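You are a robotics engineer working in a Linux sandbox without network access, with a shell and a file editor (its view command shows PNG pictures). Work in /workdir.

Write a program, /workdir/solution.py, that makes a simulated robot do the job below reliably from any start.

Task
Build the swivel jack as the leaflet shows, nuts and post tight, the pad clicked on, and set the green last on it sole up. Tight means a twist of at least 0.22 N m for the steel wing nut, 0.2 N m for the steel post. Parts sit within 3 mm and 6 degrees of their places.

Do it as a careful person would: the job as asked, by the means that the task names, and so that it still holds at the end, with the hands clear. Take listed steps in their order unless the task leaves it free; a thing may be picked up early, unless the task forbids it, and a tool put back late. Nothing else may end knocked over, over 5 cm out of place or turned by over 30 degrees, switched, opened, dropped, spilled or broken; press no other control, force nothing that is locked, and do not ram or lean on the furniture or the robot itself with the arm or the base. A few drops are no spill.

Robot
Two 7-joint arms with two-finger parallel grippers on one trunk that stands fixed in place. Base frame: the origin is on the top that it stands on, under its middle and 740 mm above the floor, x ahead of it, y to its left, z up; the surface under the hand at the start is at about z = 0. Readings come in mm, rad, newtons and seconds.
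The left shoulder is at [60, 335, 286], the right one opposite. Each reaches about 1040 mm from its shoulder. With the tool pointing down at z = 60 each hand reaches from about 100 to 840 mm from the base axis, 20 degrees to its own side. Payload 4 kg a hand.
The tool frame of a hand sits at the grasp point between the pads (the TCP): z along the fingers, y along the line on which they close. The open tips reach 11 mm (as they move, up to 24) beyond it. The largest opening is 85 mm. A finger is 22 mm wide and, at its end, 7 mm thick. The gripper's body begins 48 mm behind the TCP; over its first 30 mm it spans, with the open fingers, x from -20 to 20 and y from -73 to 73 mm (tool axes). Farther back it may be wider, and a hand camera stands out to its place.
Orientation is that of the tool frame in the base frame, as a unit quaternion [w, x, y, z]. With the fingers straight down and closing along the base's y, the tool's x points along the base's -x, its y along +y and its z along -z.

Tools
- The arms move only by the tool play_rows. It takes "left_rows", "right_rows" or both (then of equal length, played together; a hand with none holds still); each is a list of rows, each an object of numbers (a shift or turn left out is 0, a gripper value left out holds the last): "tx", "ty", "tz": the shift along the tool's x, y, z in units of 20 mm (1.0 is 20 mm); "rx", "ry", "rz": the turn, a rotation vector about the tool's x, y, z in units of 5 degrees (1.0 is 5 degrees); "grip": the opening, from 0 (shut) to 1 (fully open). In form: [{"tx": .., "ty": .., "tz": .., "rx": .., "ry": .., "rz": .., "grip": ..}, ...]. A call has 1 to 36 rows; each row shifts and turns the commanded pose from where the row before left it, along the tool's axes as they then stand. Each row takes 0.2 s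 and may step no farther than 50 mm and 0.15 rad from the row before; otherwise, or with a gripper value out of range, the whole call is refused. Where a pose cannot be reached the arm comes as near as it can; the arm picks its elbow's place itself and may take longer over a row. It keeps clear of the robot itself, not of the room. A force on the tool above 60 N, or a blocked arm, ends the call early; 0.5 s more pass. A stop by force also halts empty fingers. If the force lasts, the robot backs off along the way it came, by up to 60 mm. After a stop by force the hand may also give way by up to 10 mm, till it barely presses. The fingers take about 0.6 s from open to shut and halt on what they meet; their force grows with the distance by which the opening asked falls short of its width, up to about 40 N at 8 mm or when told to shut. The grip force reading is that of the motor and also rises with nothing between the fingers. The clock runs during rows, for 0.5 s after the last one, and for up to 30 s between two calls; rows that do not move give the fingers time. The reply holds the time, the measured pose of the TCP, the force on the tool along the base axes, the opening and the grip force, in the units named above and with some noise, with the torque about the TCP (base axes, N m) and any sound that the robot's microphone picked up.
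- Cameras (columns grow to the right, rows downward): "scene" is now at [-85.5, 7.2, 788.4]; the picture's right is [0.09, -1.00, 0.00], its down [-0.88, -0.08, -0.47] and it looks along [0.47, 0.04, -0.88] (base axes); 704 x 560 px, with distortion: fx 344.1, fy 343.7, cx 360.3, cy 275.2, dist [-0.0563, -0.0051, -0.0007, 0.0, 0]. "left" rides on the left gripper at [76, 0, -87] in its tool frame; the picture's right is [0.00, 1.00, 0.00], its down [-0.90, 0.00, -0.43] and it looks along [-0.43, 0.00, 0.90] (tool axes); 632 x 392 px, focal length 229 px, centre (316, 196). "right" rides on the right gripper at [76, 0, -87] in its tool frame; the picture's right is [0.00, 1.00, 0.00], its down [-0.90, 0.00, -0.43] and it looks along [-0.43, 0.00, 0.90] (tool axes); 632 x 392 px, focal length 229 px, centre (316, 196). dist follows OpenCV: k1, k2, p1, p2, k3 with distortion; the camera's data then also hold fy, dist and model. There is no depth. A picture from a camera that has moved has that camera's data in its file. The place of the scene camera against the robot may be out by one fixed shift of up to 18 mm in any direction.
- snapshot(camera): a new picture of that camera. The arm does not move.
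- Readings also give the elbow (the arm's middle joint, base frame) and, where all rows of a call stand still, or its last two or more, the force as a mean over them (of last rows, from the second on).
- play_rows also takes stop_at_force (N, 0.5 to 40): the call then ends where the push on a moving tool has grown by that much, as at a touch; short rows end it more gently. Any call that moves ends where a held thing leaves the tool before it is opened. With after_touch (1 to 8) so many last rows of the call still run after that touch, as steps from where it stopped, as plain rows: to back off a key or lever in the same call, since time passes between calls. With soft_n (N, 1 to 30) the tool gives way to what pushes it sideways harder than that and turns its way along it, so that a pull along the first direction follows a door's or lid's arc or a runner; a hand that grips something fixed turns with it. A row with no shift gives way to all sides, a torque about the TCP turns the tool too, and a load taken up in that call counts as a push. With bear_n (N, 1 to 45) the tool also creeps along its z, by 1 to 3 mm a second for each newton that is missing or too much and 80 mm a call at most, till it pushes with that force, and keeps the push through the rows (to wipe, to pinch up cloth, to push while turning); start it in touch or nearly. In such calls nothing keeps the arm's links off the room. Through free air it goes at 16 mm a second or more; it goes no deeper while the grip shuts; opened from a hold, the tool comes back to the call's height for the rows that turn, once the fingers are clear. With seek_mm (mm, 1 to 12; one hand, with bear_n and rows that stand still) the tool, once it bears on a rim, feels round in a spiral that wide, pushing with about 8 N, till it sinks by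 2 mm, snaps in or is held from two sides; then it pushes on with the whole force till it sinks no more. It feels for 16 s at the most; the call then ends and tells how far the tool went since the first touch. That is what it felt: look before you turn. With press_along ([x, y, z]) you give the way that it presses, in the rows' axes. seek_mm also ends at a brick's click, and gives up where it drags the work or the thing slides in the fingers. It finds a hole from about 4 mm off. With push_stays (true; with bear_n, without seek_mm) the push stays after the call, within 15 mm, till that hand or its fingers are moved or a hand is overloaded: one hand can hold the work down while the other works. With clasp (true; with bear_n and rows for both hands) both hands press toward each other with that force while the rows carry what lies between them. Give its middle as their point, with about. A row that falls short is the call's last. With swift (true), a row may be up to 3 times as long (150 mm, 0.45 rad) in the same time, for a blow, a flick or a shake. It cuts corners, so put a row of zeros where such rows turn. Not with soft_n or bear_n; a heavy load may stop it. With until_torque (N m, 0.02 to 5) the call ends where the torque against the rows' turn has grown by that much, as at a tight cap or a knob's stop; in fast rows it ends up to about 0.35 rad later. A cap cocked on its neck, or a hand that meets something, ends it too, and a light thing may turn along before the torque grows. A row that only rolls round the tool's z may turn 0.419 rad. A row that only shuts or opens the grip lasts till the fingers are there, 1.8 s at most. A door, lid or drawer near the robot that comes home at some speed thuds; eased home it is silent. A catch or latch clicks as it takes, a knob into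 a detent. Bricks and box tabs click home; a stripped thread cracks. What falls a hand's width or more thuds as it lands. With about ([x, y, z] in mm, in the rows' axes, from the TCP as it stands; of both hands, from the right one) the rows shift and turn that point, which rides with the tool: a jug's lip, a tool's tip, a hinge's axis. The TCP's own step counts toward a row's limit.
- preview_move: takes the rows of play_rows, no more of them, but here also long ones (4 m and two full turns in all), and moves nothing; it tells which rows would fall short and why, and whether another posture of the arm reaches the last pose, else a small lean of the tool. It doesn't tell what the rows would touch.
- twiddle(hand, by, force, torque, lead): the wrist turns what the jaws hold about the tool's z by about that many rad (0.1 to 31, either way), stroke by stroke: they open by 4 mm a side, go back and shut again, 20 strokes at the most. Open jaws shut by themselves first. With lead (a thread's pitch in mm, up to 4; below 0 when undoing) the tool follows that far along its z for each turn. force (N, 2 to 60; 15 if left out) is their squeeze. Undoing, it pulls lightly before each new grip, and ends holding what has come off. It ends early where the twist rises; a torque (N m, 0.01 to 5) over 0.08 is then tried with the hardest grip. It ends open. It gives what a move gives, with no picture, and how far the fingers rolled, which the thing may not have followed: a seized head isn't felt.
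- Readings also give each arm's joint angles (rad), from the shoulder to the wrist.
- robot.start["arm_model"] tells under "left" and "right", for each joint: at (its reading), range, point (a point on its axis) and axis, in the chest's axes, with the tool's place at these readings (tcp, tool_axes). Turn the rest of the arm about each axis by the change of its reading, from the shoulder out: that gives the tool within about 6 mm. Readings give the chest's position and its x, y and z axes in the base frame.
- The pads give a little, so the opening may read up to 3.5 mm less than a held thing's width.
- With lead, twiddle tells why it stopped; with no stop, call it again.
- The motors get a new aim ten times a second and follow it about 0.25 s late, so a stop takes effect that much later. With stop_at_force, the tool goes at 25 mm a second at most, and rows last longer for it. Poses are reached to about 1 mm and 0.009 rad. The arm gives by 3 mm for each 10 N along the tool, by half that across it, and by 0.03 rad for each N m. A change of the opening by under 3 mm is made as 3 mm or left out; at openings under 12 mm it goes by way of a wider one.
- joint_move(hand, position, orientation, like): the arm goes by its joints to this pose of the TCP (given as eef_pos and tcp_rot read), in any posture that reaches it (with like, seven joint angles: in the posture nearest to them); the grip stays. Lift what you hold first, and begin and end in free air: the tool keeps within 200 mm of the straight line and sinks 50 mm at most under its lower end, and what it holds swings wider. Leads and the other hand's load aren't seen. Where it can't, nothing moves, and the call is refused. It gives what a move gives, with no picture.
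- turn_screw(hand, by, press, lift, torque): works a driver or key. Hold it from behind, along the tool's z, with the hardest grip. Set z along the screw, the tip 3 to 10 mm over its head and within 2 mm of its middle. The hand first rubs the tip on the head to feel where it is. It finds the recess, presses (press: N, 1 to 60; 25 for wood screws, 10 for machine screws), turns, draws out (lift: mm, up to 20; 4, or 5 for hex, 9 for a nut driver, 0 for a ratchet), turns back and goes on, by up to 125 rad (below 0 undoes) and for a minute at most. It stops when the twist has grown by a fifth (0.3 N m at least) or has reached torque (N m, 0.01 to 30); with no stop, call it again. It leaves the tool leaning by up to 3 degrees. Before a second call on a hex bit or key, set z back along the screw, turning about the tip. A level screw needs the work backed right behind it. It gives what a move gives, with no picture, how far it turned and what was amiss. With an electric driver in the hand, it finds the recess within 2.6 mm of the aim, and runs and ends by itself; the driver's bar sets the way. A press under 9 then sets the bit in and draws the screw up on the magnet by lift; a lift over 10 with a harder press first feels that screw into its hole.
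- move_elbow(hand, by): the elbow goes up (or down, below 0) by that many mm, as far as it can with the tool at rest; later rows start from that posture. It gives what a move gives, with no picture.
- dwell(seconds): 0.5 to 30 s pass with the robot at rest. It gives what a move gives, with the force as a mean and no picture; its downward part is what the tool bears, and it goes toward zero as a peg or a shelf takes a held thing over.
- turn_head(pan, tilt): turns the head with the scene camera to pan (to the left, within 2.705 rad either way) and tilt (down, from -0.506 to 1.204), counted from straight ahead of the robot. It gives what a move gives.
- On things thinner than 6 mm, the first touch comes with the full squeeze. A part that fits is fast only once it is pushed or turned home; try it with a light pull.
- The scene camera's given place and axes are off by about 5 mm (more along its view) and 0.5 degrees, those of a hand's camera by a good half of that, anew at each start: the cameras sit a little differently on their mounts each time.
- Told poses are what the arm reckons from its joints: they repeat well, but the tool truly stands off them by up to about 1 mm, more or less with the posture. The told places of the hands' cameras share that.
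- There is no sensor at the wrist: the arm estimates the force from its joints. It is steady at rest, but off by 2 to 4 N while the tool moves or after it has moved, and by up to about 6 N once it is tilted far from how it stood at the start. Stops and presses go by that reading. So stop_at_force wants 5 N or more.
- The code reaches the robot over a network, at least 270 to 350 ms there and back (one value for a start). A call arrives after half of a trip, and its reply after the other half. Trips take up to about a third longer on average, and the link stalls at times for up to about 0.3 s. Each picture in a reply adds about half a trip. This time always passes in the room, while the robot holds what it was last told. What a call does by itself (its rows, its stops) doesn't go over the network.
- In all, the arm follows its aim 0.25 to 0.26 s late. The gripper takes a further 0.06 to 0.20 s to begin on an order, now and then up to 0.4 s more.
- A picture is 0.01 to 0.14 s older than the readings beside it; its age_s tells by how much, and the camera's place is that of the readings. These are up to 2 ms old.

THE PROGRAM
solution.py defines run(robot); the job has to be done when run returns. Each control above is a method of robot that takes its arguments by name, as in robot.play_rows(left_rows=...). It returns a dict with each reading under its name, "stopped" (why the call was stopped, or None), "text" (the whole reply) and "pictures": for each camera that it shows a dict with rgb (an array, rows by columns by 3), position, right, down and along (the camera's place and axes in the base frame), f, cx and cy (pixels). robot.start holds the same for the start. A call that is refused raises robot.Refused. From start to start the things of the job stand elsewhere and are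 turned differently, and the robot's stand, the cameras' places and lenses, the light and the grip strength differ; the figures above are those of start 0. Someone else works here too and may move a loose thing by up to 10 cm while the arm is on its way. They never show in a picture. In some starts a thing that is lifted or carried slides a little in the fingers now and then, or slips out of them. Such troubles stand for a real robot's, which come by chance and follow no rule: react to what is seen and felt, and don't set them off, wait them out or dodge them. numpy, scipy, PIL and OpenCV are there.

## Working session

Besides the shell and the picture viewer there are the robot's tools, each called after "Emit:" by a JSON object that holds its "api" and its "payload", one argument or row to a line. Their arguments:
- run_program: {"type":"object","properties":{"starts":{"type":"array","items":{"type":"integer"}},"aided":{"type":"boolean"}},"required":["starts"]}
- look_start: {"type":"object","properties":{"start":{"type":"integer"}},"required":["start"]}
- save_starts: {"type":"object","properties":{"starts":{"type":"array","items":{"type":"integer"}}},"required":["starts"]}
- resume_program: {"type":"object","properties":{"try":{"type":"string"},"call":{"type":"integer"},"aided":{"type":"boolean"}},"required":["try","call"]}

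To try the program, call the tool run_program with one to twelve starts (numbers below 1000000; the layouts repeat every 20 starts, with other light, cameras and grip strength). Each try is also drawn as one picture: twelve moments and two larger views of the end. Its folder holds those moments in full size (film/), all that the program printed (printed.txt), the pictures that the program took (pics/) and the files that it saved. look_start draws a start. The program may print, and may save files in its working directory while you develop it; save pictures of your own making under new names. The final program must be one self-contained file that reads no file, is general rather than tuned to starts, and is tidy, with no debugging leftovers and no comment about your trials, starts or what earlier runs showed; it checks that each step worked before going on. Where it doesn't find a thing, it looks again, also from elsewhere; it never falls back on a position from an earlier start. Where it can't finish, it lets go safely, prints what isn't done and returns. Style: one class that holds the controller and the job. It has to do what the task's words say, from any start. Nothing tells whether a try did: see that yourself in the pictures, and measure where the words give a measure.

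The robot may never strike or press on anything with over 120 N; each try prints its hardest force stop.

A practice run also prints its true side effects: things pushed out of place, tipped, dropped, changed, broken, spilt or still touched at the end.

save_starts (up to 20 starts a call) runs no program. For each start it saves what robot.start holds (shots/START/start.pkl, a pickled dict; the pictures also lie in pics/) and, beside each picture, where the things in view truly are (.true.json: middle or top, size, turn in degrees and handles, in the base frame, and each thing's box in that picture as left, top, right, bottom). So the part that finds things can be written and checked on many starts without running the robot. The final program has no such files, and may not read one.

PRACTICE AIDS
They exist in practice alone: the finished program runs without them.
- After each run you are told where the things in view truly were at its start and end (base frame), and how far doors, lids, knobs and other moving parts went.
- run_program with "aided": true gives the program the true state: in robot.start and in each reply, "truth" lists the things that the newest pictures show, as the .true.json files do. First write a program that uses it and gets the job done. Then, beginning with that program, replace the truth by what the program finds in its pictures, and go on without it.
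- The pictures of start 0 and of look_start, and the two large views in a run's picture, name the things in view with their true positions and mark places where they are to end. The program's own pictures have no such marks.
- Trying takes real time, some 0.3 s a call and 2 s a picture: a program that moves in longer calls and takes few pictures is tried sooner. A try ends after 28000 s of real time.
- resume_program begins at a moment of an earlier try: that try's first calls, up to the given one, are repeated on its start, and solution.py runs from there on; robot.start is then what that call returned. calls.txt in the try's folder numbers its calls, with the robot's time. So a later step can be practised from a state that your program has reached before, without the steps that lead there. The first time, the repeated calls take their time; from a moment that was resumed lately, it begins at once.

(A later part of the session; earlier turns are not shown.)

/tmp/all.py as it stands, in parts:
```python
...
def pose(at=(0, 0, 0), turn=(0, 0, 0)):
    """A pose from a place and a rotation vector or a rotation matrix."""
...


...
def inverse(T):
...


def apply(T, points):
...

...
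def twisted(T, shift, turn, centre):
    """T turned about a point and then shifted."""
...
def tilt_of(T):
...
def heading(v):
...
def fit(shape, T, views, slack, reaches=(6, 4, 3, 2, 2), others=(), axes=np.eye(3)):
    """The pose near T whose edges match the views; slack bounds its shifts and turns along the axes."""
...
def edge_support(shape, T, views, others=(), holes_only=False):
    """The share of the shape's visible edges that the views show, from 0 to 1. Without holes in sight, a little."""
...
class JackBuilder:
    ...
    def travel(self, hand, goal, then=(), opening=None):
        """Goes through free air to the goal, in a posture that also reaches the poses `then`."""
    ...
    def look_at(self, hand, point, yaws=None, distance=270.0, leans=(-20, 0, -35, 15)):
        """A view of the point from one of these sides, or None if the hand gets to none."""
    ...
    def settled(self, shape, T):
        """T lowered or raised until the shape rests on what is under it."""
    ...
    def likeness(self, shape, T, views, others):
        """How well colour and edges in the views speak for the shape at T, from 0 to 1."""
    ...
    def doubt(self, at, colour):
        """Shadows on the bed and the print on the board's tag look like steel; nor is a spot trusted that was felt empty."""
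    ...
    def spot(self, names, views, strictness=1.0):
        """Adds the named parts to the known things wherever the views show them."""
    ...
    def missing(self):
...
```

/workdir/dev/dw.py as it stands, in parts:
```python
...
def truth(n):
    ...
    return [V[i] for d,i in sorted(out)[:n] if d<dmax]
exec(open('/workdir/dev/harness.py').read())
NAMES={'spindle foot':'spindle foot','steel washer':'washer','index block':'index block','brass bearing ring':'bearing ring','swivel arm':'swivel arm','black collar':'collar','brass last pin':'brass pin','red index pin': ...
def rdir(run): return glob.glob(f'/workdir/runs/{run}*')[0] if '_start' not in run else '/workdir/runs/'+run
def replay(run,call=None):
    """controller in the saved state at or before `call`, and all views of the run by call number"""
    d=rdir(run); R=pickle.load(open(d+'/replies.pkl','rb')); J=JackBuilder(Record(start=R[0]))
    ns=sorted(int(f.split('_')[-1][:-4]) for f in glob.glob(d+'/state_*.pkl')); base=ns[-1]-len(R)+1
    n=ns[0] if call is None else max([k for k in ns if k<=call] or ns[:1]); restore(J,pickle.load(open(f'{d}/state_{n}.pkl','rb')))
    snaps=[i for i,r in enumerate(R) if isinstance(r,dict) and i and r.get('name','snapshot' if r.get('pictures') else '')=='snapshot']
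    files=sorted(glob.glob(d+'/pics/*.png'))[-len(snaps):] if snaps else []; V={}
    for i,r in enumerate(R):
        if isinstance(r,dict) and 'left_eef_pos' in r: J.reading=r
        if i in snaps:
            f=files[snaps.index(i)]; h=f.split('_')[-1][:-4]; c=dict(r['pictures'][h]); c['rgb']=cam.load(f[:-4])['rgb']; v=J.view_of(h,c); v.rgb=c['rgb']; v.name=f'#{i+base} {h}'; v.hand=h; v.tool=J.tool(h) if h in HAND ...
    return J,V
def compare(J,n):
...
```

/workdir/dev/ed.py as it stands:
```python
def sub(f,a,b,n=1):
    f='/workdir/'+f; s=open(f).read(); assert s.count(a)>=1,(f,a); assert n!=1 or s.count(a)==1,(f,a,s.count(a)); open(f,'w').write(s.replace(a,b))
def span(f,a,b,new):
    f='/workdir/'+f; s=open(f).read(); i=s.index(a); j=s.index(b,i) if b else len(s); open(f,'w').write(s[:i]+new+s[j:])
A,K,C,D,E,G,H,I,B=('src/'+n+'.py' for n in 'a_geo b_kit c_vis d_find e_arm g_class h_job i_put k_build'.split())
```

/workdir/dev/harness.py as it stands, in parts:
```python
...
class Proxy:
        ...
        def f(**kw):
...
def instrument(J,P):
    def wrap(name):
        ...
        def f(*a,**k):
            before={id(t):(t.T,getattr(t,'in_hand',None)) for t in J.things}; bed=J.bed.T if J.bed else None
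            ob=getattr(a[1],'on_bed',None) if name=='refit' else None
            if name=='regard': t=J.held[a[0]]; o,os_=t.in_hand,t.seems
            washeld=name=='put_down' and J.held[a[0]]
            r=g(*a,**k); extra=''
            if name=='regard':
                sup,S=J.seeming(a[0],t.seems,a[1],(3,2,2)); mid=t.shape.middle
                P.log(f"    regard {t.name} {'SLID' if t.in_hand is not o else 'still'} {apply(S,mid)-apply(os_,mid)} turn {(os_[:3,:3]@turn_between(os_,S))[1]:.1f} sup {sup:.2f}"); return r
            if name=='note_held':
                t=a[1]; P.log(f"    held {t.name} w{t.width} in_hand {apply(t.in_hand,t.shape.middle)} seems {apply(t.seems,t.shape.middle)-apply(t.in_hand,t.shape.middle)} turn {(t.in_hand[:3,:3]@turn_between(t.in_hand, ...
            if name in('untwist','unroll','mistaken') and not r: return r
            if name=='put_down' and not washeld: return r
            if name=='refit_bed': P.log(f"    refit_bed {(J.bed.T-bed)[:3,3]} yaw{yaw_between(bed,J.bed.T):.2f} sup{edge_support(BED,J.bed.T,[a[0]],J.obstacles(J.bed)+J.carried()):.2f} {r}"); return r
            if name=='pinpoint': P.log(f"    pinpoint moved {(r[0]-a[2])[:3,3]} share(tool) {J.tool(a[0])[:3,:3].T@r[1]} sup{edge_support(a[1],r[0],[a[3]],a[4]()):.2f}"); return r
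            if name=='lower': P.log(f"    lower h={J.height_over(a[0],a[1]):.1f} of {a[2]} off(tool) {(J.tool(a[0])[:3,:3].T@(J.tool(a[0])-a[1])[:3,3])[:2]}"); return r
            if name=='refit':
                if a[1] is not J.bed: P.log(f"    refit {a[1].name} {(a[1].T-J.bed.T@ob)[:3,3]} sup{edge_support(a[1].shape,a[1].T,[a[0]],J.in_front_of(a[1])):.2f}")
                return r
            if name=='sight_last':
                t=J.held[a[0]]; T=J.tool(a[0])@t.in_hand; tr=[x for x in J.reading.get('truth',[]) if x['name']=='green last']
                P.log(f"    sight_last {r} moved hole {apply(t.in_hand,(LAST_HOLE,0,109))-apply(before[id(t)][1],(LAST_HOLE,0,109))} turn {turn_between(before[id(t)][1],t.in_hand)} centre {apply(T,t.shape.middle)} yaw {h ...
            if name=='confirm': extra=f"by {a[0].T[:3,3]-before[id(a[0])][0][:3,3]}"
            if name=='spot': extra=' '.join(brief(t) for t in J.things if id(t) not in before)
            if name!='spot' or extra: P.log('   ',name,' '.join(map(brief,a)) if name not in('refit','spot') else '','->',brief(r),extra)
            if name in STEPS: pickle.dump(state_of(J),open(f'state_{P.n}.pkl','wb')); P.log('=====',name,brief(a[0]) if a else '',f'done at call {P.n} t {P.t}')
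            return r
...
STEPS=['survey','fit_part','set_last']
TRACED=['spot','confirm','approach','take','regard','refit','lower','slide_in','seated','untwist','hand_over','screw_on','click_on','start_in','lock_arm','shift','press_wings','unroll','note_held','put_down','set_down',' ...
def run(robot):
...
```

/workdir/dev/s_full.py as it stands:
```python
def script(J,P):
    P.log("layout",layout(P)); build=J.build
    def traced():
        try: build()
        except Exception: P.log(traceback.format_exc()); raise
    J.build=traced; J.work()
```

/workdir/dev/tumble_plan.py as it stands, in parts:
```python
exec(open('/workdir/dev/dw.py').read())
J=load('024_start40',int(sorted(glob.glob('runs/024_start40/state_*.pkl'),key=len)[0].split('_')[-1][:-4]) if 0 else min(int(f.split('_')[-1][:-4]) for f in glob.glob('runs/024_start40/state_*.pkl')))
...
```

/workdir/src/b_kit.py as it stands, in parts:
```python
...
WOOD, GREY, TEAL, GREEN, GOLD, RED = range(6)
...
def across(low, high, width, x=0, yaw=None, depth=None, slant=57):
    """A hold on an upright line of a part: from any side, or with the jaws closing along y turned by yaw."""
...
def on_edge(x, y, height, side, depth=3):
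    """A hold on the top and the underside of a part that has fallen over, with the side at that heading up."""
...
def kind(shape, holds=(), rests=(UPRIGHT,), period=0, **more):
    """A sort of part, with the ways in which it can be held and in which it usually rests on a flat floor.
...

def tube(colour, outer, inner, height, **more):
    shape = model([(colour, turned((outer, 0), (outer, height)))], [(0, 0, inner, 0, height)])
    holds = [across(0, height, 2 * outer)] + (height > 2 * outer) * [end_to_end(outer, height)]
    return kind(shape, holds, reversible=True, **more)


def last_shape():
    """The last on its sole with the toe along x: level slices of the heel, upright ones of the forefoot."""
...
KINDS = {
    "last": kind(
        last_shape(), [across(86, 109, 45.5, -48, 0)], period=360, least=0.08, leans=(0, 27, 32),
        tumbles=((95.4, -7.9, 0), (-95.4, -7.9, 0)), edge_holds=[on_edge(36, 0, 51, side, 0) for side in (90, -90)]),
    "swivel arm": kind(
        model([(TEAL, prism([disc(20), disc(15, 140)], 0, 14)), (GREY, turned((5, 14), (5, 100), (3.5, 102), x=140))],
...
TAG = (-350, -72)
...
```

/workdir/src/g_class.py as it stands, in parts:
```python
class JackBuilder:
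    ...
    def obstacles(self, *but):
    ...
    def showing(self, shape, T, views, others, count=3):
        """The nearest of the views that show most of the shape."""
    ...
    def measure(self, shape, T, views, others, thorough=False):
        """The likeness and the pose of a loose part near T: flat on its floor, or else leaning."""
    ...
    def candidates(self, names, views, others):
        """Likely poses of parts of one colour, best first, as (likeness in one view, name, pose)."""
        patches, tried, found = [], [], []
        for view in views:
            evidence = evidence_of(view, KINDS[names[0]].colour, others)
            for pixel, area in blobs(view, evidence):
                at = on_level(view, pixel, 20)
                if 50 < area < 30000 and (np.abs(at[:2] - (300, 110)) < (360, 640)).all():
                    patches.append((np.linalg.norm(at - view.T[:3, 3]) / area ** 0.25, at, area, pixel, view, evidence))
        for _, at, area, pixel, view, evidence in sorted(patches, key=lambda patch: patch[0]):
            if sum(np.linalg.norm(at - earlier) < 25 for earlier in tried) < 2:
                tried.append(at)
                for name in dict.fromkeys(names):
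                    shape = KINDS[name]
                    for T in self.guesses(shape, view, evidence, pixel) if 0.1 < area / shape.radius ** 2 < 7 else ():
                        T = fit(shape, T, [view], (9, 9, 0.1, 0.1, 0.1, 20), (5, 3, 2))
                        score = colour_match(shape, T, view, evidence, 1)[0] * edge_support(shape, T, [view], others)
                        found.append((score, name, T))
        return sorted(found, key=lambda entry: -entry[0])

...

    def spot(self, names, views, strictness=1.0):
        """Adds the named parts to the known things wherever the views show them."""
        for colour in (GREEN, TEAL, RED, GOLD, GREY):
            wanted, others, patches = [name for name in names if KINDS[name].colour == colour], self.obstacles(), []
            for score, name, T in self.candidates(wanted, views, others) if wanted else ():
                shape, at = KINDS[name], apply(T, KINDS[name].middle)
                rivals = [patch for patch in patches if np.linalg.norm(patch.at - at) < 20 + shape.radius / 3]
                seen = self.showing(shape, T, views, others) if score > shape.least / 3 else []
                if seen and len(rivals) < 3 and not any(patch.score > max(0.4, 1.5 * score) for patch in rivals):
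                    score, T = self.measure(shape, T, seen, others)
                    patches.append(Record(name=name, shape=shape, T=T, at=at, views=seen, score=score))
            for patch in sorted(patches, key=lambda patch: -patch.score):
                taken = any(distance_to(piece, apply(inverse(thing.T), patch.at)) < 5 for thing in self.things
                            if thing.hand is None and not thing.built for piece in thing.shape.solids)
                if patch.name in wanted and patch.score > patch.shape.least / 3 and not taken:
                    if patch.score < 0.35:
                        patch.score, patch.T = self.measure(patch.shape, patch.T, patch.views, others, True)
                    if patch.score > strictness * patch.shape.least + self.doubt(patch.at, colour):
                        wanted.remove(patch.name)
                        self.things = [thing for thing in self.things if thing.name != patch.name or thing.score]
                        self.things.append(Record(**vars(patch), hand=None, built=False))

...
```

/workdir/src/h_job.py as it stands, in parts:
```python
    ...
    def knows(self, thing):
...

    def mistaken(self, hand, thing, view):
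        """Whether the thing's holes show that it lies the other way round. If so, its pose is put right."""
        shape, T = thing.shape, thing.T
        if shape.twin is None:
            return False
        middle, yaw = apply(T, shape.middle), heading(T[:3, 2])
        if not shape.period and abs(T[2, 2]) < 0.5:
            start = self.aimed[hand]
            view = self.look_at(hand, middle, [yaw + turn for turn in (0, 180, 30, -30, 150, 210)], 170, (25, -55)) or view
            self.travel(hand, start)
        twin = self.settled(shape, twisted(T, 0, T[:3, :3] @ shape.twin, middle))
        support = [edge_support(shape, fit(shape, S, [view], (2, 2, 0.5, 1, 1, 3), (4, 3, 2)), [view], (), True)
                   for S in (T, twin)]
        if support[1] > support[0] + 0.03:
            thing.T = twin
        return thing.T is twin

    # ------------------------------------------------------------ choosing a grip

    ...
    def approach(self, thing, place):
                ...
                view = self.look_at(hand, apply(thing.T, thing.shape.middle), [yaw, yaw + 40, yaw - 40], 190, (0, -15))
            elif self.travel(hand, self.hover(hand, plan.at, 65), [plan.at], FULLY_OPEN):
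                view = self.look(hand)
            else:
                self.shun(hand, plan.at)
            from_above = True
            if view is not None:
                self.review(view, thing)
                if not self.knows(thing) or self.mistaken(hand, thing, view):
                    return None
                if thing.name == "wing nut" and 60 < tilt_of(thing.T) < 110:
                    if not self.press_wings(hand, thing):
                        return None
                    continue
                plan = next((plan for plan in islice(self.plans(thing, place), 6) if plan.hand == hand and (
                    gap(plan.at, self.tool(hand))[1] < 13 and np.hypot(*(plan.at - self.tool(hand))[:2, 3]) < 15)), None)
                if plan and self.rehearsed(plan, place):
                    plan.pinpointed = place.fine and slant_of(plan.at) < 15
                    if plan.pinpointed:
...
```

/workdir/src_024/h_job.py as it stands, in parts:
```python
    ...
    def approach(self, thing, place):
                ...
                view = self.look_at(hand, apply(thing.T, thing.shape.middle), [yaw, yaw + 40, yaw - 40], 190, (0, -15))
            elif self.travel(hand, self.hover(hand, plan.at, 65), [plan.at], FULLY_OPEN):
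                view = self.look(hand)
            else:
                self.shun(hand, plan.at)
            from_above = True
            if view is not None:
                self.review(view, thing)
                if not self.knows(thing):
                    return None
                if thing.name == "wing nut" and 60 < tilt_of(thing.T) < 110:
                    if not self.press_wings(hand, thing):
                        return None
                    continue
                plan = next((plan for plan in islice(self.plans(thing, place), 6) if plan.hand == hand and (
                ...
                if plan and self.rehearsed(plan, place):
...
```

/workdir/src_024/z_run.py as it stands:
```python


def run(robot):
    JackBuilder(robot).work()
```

```bash
cd /workdir; python3 - <<'E'
exec(open('/workdir/dev/ed.py').read())
span(H,'    def mistaken(self','    # ------------------------------------------------------------ choosing','''    def tell_sides(self, hand, thing, view):
        """Turns the thing's pose round if its holes show that it lies the other way."""
        shape, T = thing.shape, thing.T
        middle, yaw = apply(T, shape.middle), heading(T[:3, 2])
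        if not shape.period and abs(T[2, 2]) < 0.5:
            start = self.aimed[hand]
            view = self.look_at(hand, middle, [yaw + turn for turn in (0, 180, 30, -30, 150, 210)], 170, (25, -55))
            self.travel(hand, start)
        if view:
            twin = self.settled(shape, twisted(T, 0, T[:3, :3] @ shape.twin, middle))
            support = [edge_support(shape, fit(shape, S, [view], (2, 2, 0.5, 1, 1, 3), (4, 3, 2)), [view], (), True)
                       for S in (T, twin)]
            thing.T = twin if support[1] > support[0] + 0.06 else T

''')
sub(H,'''                if not self.knows(thing) or self.mistaken(hand, thing, view):
                    return None
''','''                if not self.knows(thing):
                    return None
                if thing.shape.twin:
                    self.tell_sides(hand, thing, view)
''')
sub(K,'''    "last": kind(
        last_shape(), [across(86, 109, 45.5, -48, 0)], period=360, least=0.08, leans=(0, 27, 32),
        tumbles=((95.4, -7.9, 0), (-95.4, -7.9, 0)), edge_holds=[on_edge(36, 0, 51, side, 0) for side in (90, -90)]),''','''    "last": kind(
        last_shape(), [across(86, 109, 45.5, -48, 0)], period=360, least=0.08,
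        tumbles=((95.4, -7.9, 0), (-95.4, -7.9, 0))),''')
s=open('/workdir/dev/harness.py').read()
s=s.replace("if name in('untwist','unroll','mistaken') and not r: return r","if name in('untwist','unroll') and not r: return r\n            if name=='tell_sides' and a[1].T is before[id(a[1])][0]: return r").replace(",'mistaken']",",'tell_sides']")
open('/workdir/dev/harness.py','w').write(s)
E
sed -n '/def tell_sides/,/def aliases/p' src/h_job.py; ls dev; cat dev/drops.py; ls states
```

```text
    def tell_sides(self, hand, thing, view):
        """Turns the thing's pose round if its holes show that it lies the other way."""
        shape, T = thing.shape, thing.T
        middle, yaw = apply(T, shape.middle), heading(T[:3, 2])
        if not shape.period and abs(T[2, 2]) < 0.5:
            start = self.aimed[hand]
            view = self.look_at(hand, middle, [yaw + turn for turn in (0, 180, 30, -30, 150, 210)], 170, (25, -55))
            self.travel(hand, start)
        if view:
            twin = self.settled(shape, twisted(T, 0, T[:3, :3] @ shape.twin, middle))
            support = [edge_support(shape, fit(shape, S, [view], (2, 2, 0.5, 1, 1, 3), (4, 3, 2)), [view], (), True)
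                       for S in (T, twin)]
            thing.T = twin if support[1] > support[0] + 0.06 else T

    # ------------------------------------------------------------ choosing a grip

    def aliases(self, thing):
base.py
cal1.pkl
cal11.pkl
cal2.pkl
cal3.pkl
cal4.pkl
cal5.pkl
cal7.pkl
cal8.pkl
cam.py
carve.py
carve2.py
carve3.py
col.py
dims.py
dims2.py
drops.py
dv.py
dw.py
ed.py
fake.py
harness.py
kin.py
last.npy
lastfit.py
lg.sh
lq.sh
m0.pkl
mk.py
mont.py
nutlog.py
rect.py
s_exp.py
s_full.py
s_last.py
s_last2.py
s_nut.py
s_pos.py
s_survey.py
s_tumble.py
slides.py
t1.py
t10.py
t11.py
t12.py
t13.py
t14.py
t15.py
t16.py
t17.py
t18.py
t19.py
t2.py
t20.py
t21.py
t22.py
t23.py
t24.py
t25.py
t26.py
t27.py
t28.py
t29.py
t3.py
t30.py
t31.py
t32.py
t33.py
t4.py
t40.py
t5.py
t6.py
t7.py
t8.py
t9.py
t_survey.py
tumble_plan.py
vis.py
import pickle,glob,sys,re,numpy as np
for d in sorted(glob.glob('/workdir/runs/0[12][0-9]_start*')):
    if d.split('/')[-1][:3]<sys.argv[1]: continue
    try: R=pickle.load(open(d+'/replies.pkl','rb'))
    except Exception: continue
    n=0; held=None
    for l in open(d+'/log.txt'):
        m=re.match(r'#(\d+) ',l)
        if m: n=int(m[1])
        m=re.match(r'    held (.*) w[\d.]+ in_hand',l)
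        if m: held=(m[1],n)
        m=re.search(r'p\[(.*?)\].* w(\d+\.\d) g(\d+\.\d)',l)
        if m and held and float(m[2])<2 and float(m[3])>10:
            print(d.split('/')[-1],held,n,'p',m[1],'left' if 'left the tool' in l else '','thud' if 'thud' in l else ''); held=None
        elif m and held and float(m[3])<3: held=None
state_0.pkl
state_1.pkl
state_2.pkl
state_3.pkl
state_4.pkl
state_5.pkl
state_6.pkl
```

```bash
cd /workdir; cat > dev/survey_check.py <<'E'
exec(open('/workdir/dev/dw.py').read())
for d in sorted(sum((glob.glob(f'/workdir/runs/{p}') for p in sys.argv[1:]),[])):
    run=d.split('/')[-1]; n=int(run.split('start')[1]); end=min(int(f.split('_')[-1][:-4]) for f in glob.glob(d+'/state_*.pkl'))
    J,V=replay(run); old=compare(J,n); J.things=[J.bed]; t=time.time()
    J.spot(J.missing(),[v for k,v in V.items() if k<=end][:10])
    print(run,f'{time.time()-t:.0f}s\n  was',old,'\n  now',compare(J,n),flush=True)
E
(timeout 560 python3 dev/survey_check.py '024_start4[0-4]' > /tmp/a.txt 2>&1 &  timeout 560 python3 dev/survey_check.py '024_start4[5-9]' > /tmp/b.txt 2>&1; wait); cat /tmp/a.txt /tmp/b.txt; python3 dev/drops.py 017
```

```text
024_start40 17s
  was ['index block d3.1 tilt 10/0 s0.38', 'index pin d2.9 tilt 0/0 s0.36', 'sleeve d1.4 tilt 0/0 s0.24'] 
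  now ['index block d3.1 tilt 10/0 s0.38', 'index pin d2.9 tilt 0/0 s0.36', 'sleeve d1.4 tilt 0/0 s0.24']
024_start41 17s
  was ['brass pin d0.5 tilt 0/0 s0.25', 'saddle d0.7 tilt 0/0 s0.21', 'wing nut d163.9 tilt 90/90 s0.32'] 
  now ['washer d0.7 tilt 0/0 s0.23', 'index block MISSING [191.0, 535.0, 25.0]', 'brass last pin MISSING [438.0, 23.0, 33.0]', 'saddle d0.7 tilt 0/0 s0.21', 'wing nut d1.5 tilt 90/90 s0.24']
024_start42 19s
  was ['index block d1.3 tilt 6/0 s0.49', 'bearing ring d2.6 tilt 0/0 s0.56', 'index pin d2.8 tilt 82/90 s0.47'] 
  now ['index block d1.3 tilt 6/0 s0.49', 'bearing ring d2.6 tilt 0/0 s0.56', 'brass last pin MISSING [488.0, -77.0, 33.0]', 'index pin d2.8 tilt 82/90 s0.47']
024_start43 18s
  was ['index block d3.3 tilt 0/13 s0.19'] 
  now ['index block d717.6 tilt 0/13 s0.18', 'brass pin d11.2 tilt 62/0 s0.17']
024_start44 19s
  was ['collar d1.0 tilt 0/0 s0.23', 'brass last pin MISSING [438.0, -27.0, 33.0]'] 
  now ['collar d1.0 tilt 0/0 s0.23', 'brass last pin MISSING [438.0, -27.0, 33.0]']
024_start45 19s
  was ['washer d3.2 tilt 19/0 s0.36', 'toe saddle MISSING [441.0, -272.0, 16.0]'] 
  now ['washer d3.2 tilt 19/0 s0.36', 'brass last pin MISSING [438.0, -27.0, 33.0]', 'toe saddle MISSING [441.0, -272.0, 16.0]']
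024_start46 20s
  was ['washer d4.2 tilt 21/0 s0.21', 'index block d1.1 tilt 5/0 s0.35', 'brass last pin MISSING [488.0, -77.0, 33.0]', 'index pin d3.0 tilt 90/90 s0.37', 'saddle d0.9 tilt 0/0 s0.24', 'wing nut d325.5 tilt 90/90 s0.37'] 
  now ['washer d4.2 tilt 20/0 s0.23', 'index block d1.2 tilt 5/0 s0.35', 'brass last pin MISSING [488.0, -77.0, 33.0]', 'index pin d3.0 tilt 90/90 s0.37', 'saddle d0.9 tilt 0/0 s0.24', 'wing nut d325.5 tilt 90/90 s0.37']
024_start47 19s
  was ['index block d2.6 tilt 9/17 s0.35'] 
  now ['index block MISSING [294.0, 551.0, 20.0]', 'collar d2.4 tilt 8/0 s0.34', 'brass last pin MISSING [488.0, -77.0, 33.0]']
024_start48 18s
  was ['index block d0.4 tilt 0/0 s0.23', 'saddle d2.4 tilt 0/0 s0.24'] 
  now ['index block d679.4 tilt 90/0 s0.16', 'collar d360.6 tilt 90/29 s0.16', 'brass last pin MISSING [438.0, -77.0, 33.0]', 'saddle d2.4 tilt 0/0 s0.24']
024_start49 18s
  was ['washer d2.5 tilt 15/0 s0.27', 'brass last pin MISSING [438.0, -127.0, 33.0]', 'wing nut d71.1 tilt 90/90 s0.33'] 
  now ['washer d2.1 tilt 15/0 s0.27', 'brass last pin MISSING [438.0, -127.0, 33.0]', 'last d3.1 tilt 0/0 s0.12']
019_start36 ('index block', 46) 49 p 253.8, 247.1, 134.6 left 
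019_start36 ('wing nut', 200) 203 p 375.5, 211.6, 70.6 left 
019_start36 ('wing nut', 289) 292 p 383.9, -92.8, 146.8 left 
022_start51 ('washer', 95) 98 p 237.2, 449.0, 141.0 left thud
022_start53 ('wing nut', 158) 161 p 218.2, -131.0, 69.0 left 
022_start53 ('bearing ring', 427) 430 p 211.7, -130.8, 92.5 left 
022_start53 ('bearing ring', 465) 468 p 301.4, 183.3, 140.8 left 
022_start53 ('bearing ring', 503) 504 p 304.1, 195.4, 104.4 left 
022_start53 ('bearing ring', 521) 522 p 151.2, -153.5, 64.3 left 
022_start53 ('post', 614) 615 p 297.4, -71.9, 77.7 left 
022_start56 ('swivel arm', 389) 390 p 476.3, -38.4, 77.3 left 
024_start40 ('post', 456) 457 p 127.2, -87.6, 65.8 left 
024_start42 ('wing nut', 164) 165 p 336.1, -72.0, 77.6 left 
024_start47 ('index block', 45) 48 p 299.6, 160.6, 132.6 left 
026_start60 ('last', 87) 90 p 429.7, 489.1, 112.6 left 
```

```bash
cd /workdir; diff src_024/g_class.py src/g_class.py; cat > /tmp/t3.py <<'E'
exec(open('/workdir/dev/dw.py').read())
for run,name in (('024_start41','brass last pin'),('024_start42','brass last pin'),('024_start45','brass last pin'),('024_start41','index block'),('024_start43','index block'),('024_start47','index block'),('024_start48','index block'),('024_start48','black collar')):
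    d=rdir(run); n=int(run[-2:]); end=min(int(f.split('_')[-1][:-4]) for f in glob.glob(d+'/state_*.pkl'))
    J,V=replay(run); views=[v for k,v in V.items() if k<=end][:10]; S=KINDS[NAMES[name]]
    J.things=[t for t in J.things if t.shape.colour!=S.colour or t.built]; c=[t['centre'] for t in truth(n) if t['name']==name][0]
    wanted=[k for k in J.missing() if KINDS[k].colour==S.colour]; others=J.obstacles(); out=[]
    for score,nm,T in J.candidates(wanted,views,others):
        sh=KINDS[nm]
        if np.linalg.norm(apply(T,sh.middle)-c)<50:
            seen=J.showing(sh,T,views,others); s2,T2=J.measure(sh,T,seen,others) if seen else (0,T)
            out.append(f'{nm} t{tilt_of(T):.0f} d{np.linalg.norm(apply(T,sh.middle)-c):.0f} {score:.2f}>{s2:.2f} t{tilt_of(T2):.0f} d{np.linalg.norm(apply(T2,sh.middle)-c):.0f} v{len(seen)}')
    print(run,name,' | '.join(out[:9]))
E
python3 /tmp/t3.py
```

```text
12c12
<         self.shunned, self.snapped = [], False
---
>         self.shunned, self.empty, self.snapped = [], [], False
58a59,60
>                 if "left the tool" in stopped:
>                     self.holding(hand)
245c247,249
<         found = [(1.1 * self.likeness(shape, flat, views, others), flat)]
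---
>         erect = abs(flat[2, 2]) if shape.reversible else flat[2, 2]
>         usual = any(abs(erect - pose(turn=rest)[2, 2]) < 0.1 for rest in shape.usual_rests)
>         found = [((1.1 if usual else 0.9) * self.likeness(shape, flat, views, others), flat)]
271,272c275,276
<         """The likeliest resting poses of the shape over a patch of its colour."""
<         found = []
---
>         """The likeliest poses of the shape over a patch of its colour, for each way in which it may rest."""
>         best = []
274c278
<             span = shape.period if rest == UPRIGHT else 180 if shape.reversible else 360
---
>             span, found = shape.period if rest in (UPRIGHT, UPSIDE_DOWN) else 180 if shape.reversible else 360, []
284c288,290
<         return [T for score, T in sorted(found, key=lambda pair: -pair[0])[:2] if score > 0.3]
---
>             found.sort(key=lambda pair: -pair[0])
>             best += [(score - 0.1 * k, T) for k, (score, T) in enumerate(found[:2]) if score > 0.3]
>         return [T for score, T in best if score > max(score for score, _ in best) - 0.2]
305a312,317
>     def doubt(self, at, colour):
>         """Shadows on the bed and the print on the board's tag look like steel; nor is a spot trusted that was felt empty."""
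>         local = apply(inverse(self.bed.T), at)[:2]
>         deceptive = (np.abs(local) < (125, 70)).all() or (np.abs(local - TAG) < (62, 16)).all()
>         return 0.1 * (colour == GREY and deceptive) + 0.06 * sum(np.linalg.norm(at - spot) < 25 for spot in self.empty)
> 
307c319
<         """Adds the named parts to the known things wherever the views show them. On the bed, shadows may deceive."""
---
>         """Adds the named parts to the known things wherever the views show them."""
323,324c335
<                     on_bed = (np.abs(apply(inverse(self.bed.T), patch.at)[:2]) < (125, 70)).all()
<                     if patch.score > strictness * (patch.shape.least + 0.1 * (on_bed and colour == GREY)):
---
>                     if patch.score > strictness * patch.shape.least + self.doubt(patch.at, colour):
024_start41 brass last pin brass pin t0 d1 0.29>0.25 t0 d1 v2 | spacer t90 d10 0.22>0.09 t90 d10 v2 | spacer t90 d10 0.20>0.08 t90 d11 v2 | brass pin t90 d16 0.16>0.08 t90 d16 v2 | bearing ring t90 d28 0.10>0.02 t90 d28 v3 | bearing ring t90 d18 0.09>0.04 t90 d18 v2 | brass pin t0 d3 0.06>0.25 t0 d0 v2
024_start42 brass last pin spacer t90 d10 0.25>0.11 t90 d10 v2 | spacer t90 d10 0.23>0.11 t90 d11 v2 | brass pin t90 d15 0.18>0.09 t90 d16 v2 | spacer t90 d10 0.17>0.07 t90 d12 v2 | spacer t90 d10 0.15>0.07 t90 d12 v2 | brass pin t0 d4 0.14>0.31 t0 d1 v2 | bearing ring t90 d18 0.13>0.06 t90 d18 v2 | brass pin t0 d14 0.13>0.09 t0 d11 v2 | bearing ring t90 d24 0.08>0.03 t86 d23 v2
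024_start45 brass last pin spacer t90 d10 0.33>0.12 t90 d10 v2 | spacer t90 d10 0.30>0.13 t90 d10 v2 | brass pin t90 d16 0.23>0.12 t90 d16 v2 | spacer t90 d11 0.17>0.09 t90 d11 v2 | spacer t90 d10 0.16>0.09 t90 d11 v2 | brass pin t0 d4 0.15>0.37 t0 d1 v2 | bearing ring t90 d18 0.14>0.07 t90 d18 v2 | brass pin t0 d15 0.14>0.07 t0 d13 v2 | bearing ring t90 d23 0.09>0.04 t84 d24 v2
024_start41 index block index block t0 d1 0.32>0.25 t0 d1 v3 | index block t90 d2 0.24>0.11 t90 d2 v3 | index block t0 d1 0.18>0.25 t0 d1 v3 | sleeve t90 d22 0.16>0.12 t90 d21 v3 | sleeve t90 d26 0.16>0.09 t90 d26 v3 | post t90 d38 0.15>0.16 t90 d36 v3 | post t90 d38 0.15>0.15 t90 d36 v3 | index block t0 d4 0.13>0.16 t0 d4 v3 | post t180 d39 0.12>0.09 t180 d38 v3
024_start43 index block index block t0 d12 0.41>0.06 t0 d7 v2 | index block t0 d3 0.38>0.18 t13 d0 v2 | sleeve t90 d32 0.32>0.35 t90 d32 v1 | index block t90 d2 0.21>0.10 t90 d3 v2 | index block t90 d14 0.20>0.03 t90 d11 v2 | index block t0 d12 0.17>0.12 t0 d12 v2 | index block t0 d12 0.16>0.10 t0 d4 v2 | wing nut t90 d26 0.13>0.03 t90 d26 v3 | wing nut t121 d27 0.13>0.05 t130 d25 v3
024_start47 index block sleeve t90 d22 0.14>0.10 t90 d21 v2 | index block t0 d7 0.13>0.15 t0 d7 v1 | wing nut t90 d36 0.12>0.10 t90 d36 v2 | index block t90 d5 0.12>0.14 t90 d6 v1 | wing nut t90 d35 0.11>0.10 t90 d36 v2 | post t180 d33 0.11>0.09 t180 d34 v2 | wing nut t90 d33 0.11>0.09 t86 d36 v2 | wing nut t121 d35 0.10>0.08 t126 d37 v2 | index block t90 d10 0.10>0.09 t90 d11 v1
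024_start48 index block index block t0 d1 0.38>0.23 t0 d0 v3 | index block t90 d3 0.26>0.09 t90 d1 v3 | sleeve t90 d25 0.24>0.11 t90 d25 v3 | index block t90 d5 0.20>0.07 t90 d3 v3 | sleeve t90 d24 0.20>0.11 t90 d21 v3 | index block t0 d1 0.18>0.24 t0 d0 v3 | index block t0 d0 0.18>0.23 t0 d0 v3 | post t90 d29 0.17>0.15 t100 d31 v3 | sleeve t90 d19 0.17>0.11 t90 d21 v3
024_start48 black collar collar t0 d6 0.28>0.15 t0 d6 v3 | post t180 d3 0.27>0.03 t180 d15 v3 | post t0 d4 0.27>0.13 t0 d4 v3 | washer t0 d13 0.23>0.17 t0 d14 v3 | sleeve t0 d23 0.20>0.05 t6 d23 v3 | post t90 d10 0.18>0.10 t95 d12 v3 | wing nut t121 d4 0.17>0.18 t112 d7 v3 | wing nut t90 d6 0.17>0.09 t90 d11 v3 | wing nut t90 d6 0.16>0.09 t90 d10 v3
```

```bash
cd /workdir; python3 - <<'E'
exec(open('/workdir/dev/ed.py').read())
sub(K,'''def tube(colour''','''def tumbled(shape, T):
    """Whether the part, flat on its floor, rests in a way that it only comes to by a fall."""
    erect = abs(T[2, 2]) if shape.reversible else T[2, 2]
    return all(abs(erect - pose(turn=rest)[2, 2]) > 0.1 for rest in shape.usual_rests)


def tube(colour''')
sub(G,'''        erect = abs(flat[2, 2]) if shape.reversible else flat[2, 2]
        usual = any(abs(erect - pose(turn=rest)[2, 2]) < 0.1 for rest in shape.usual_rests)
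        found = [((1.1 if usual else 0.9) * self.likeness(shape, flat, views, others), flat)]
''','''        found = [((0.9 if tumbled(shape, flat) else 1.1) * self.likeness(shape, flat, views, others), flat)]
''')
sub(G,'''                        found.append((score, name, T))
''','''                        found.append((score * (0.5 if tumbled(shape, T) else 1), name, T))
''')
sub(G,'len(rivals) < 3 and','len(rivals) < 4 and')
span(G,'    def doubt(self','    def spot(self','''    def doubt(self, shape, at):
        """Shadows on the bed and the print on the board's tag look like steel; nor is a spot trusted that felt empty."""
        local = apply(inverse(self.bed.T), at)[:2]
        deceptive = (np.abs(local) < (125, 70)).all() or shape.radius < 35 and (np.abs(local - TAG) < (62, 16)).all()
        misses = sum(np.linalg.norm(at - spot) < 25 for spot in self.empty)
        return 0.1 * (shape.colour == GREY and deceptive) + 0.06 * misses

''')
sub(G,'self.doubt(patch.at, colour)','self.doubt(patch.shape, patch.at)')
E
(timeout 560 python3 dev/survey_check.py '024_start4[0-4]' > /tmp/a.txt 2>&1 &  timeout 560 python3 dev/survey_check.py '024_start4[5-9]' > /tmp/b.txt 2>&1; wait); cat /tmp/a.txt /tmp/b.txt | grep -v was
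```

```text
024_start40 20s
  now ['index block d3.1 tilt 10/0 s0.38', 'index pin d2.9 tilt 0/0 s0.36', 'sleeve d1.4 tilt 0/0 s0.24']
024_start41 20s
024_start42 21s
  now ['index block d1.3 tilt 6/0 s0.49', 'bearing ring d2.6 tilt 0/0 s0.56', 'index pin d2.8 tilt 82/90 s0.47']
024_start43 20s
  now ['index block d717.6 tilt 0/13 s0.18', 'brass pin d11.2 tilt 62/0 s0.17']
024_start44 23s
  now ['collar d1.0 tilt 0/0 s0.23', 'brass last pin MISSING [438.0, -27.0, 33.0]']
024_start45 20s
024_start46 25s
024_start47 23s
  now ['index block MISSING [294.0, 551.0, 20.0]', 'collar d2.4 tilt 8/0 s0.34', 'brass last pin MISSING [488.0, -77.0, 33.0]']
024_start48 20s
  now ['index block d0.2 tilt 0/0 s0.23', 'saddle d2.4 tilt 0/0 s0.24']
024_start49 23s
```

```bash
cd /workdir; cat /tmp/a.txt /tmp/b.txt | grep -A2 -E "start4[1569]" | grep -v "^  was"; python3 dev/mk.py dev/s_full.py; timeout 550 python3 dev/fake.py /workdir/states/state_1.pkl 1 4 | tail -5
```

```text
024_start41 20s
  now ['washer d0.7 tilt 0/0 s0.23', 'brass last pin MISSING [438.0, 23.0, 33.0]', 'saddle d0.7 tilt 0/0 s0.21', 'wing nut d1.5 tilt 90/90 s0.24']
--
024_start45 20s
  now ['washer d3.3 tilt 19/0 s0.38', 'toe saddle MISSING [441.0, -272.0, 16.0]']
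024_start46 25s
  now ['washer d4.2 tilt 20/0 s0.23', 'index block d1.1 tilt 5/0 s0.35', 'brass last pin MISSING [488.0, -77.0, 33.0]', 'index pin d3.0 tilt 90/90 s0.37', 'saddle d0.9 tilt 0/0 s0.24', 'wing nut d325.5 tilt 90/90 s0.37']
--
024_start49 23s
  now ['washer d2.1 tilt 15/0 s0.27', 'brass last pin MISSING [438.0, -127.0, 33.0]', 'last d3.1 tilt 0/0 s0.12']
The jack is built and the last sits on it.
layout 4
missing ['brass pin']
adding brass pin
The jack is built and the last sits on it.
```

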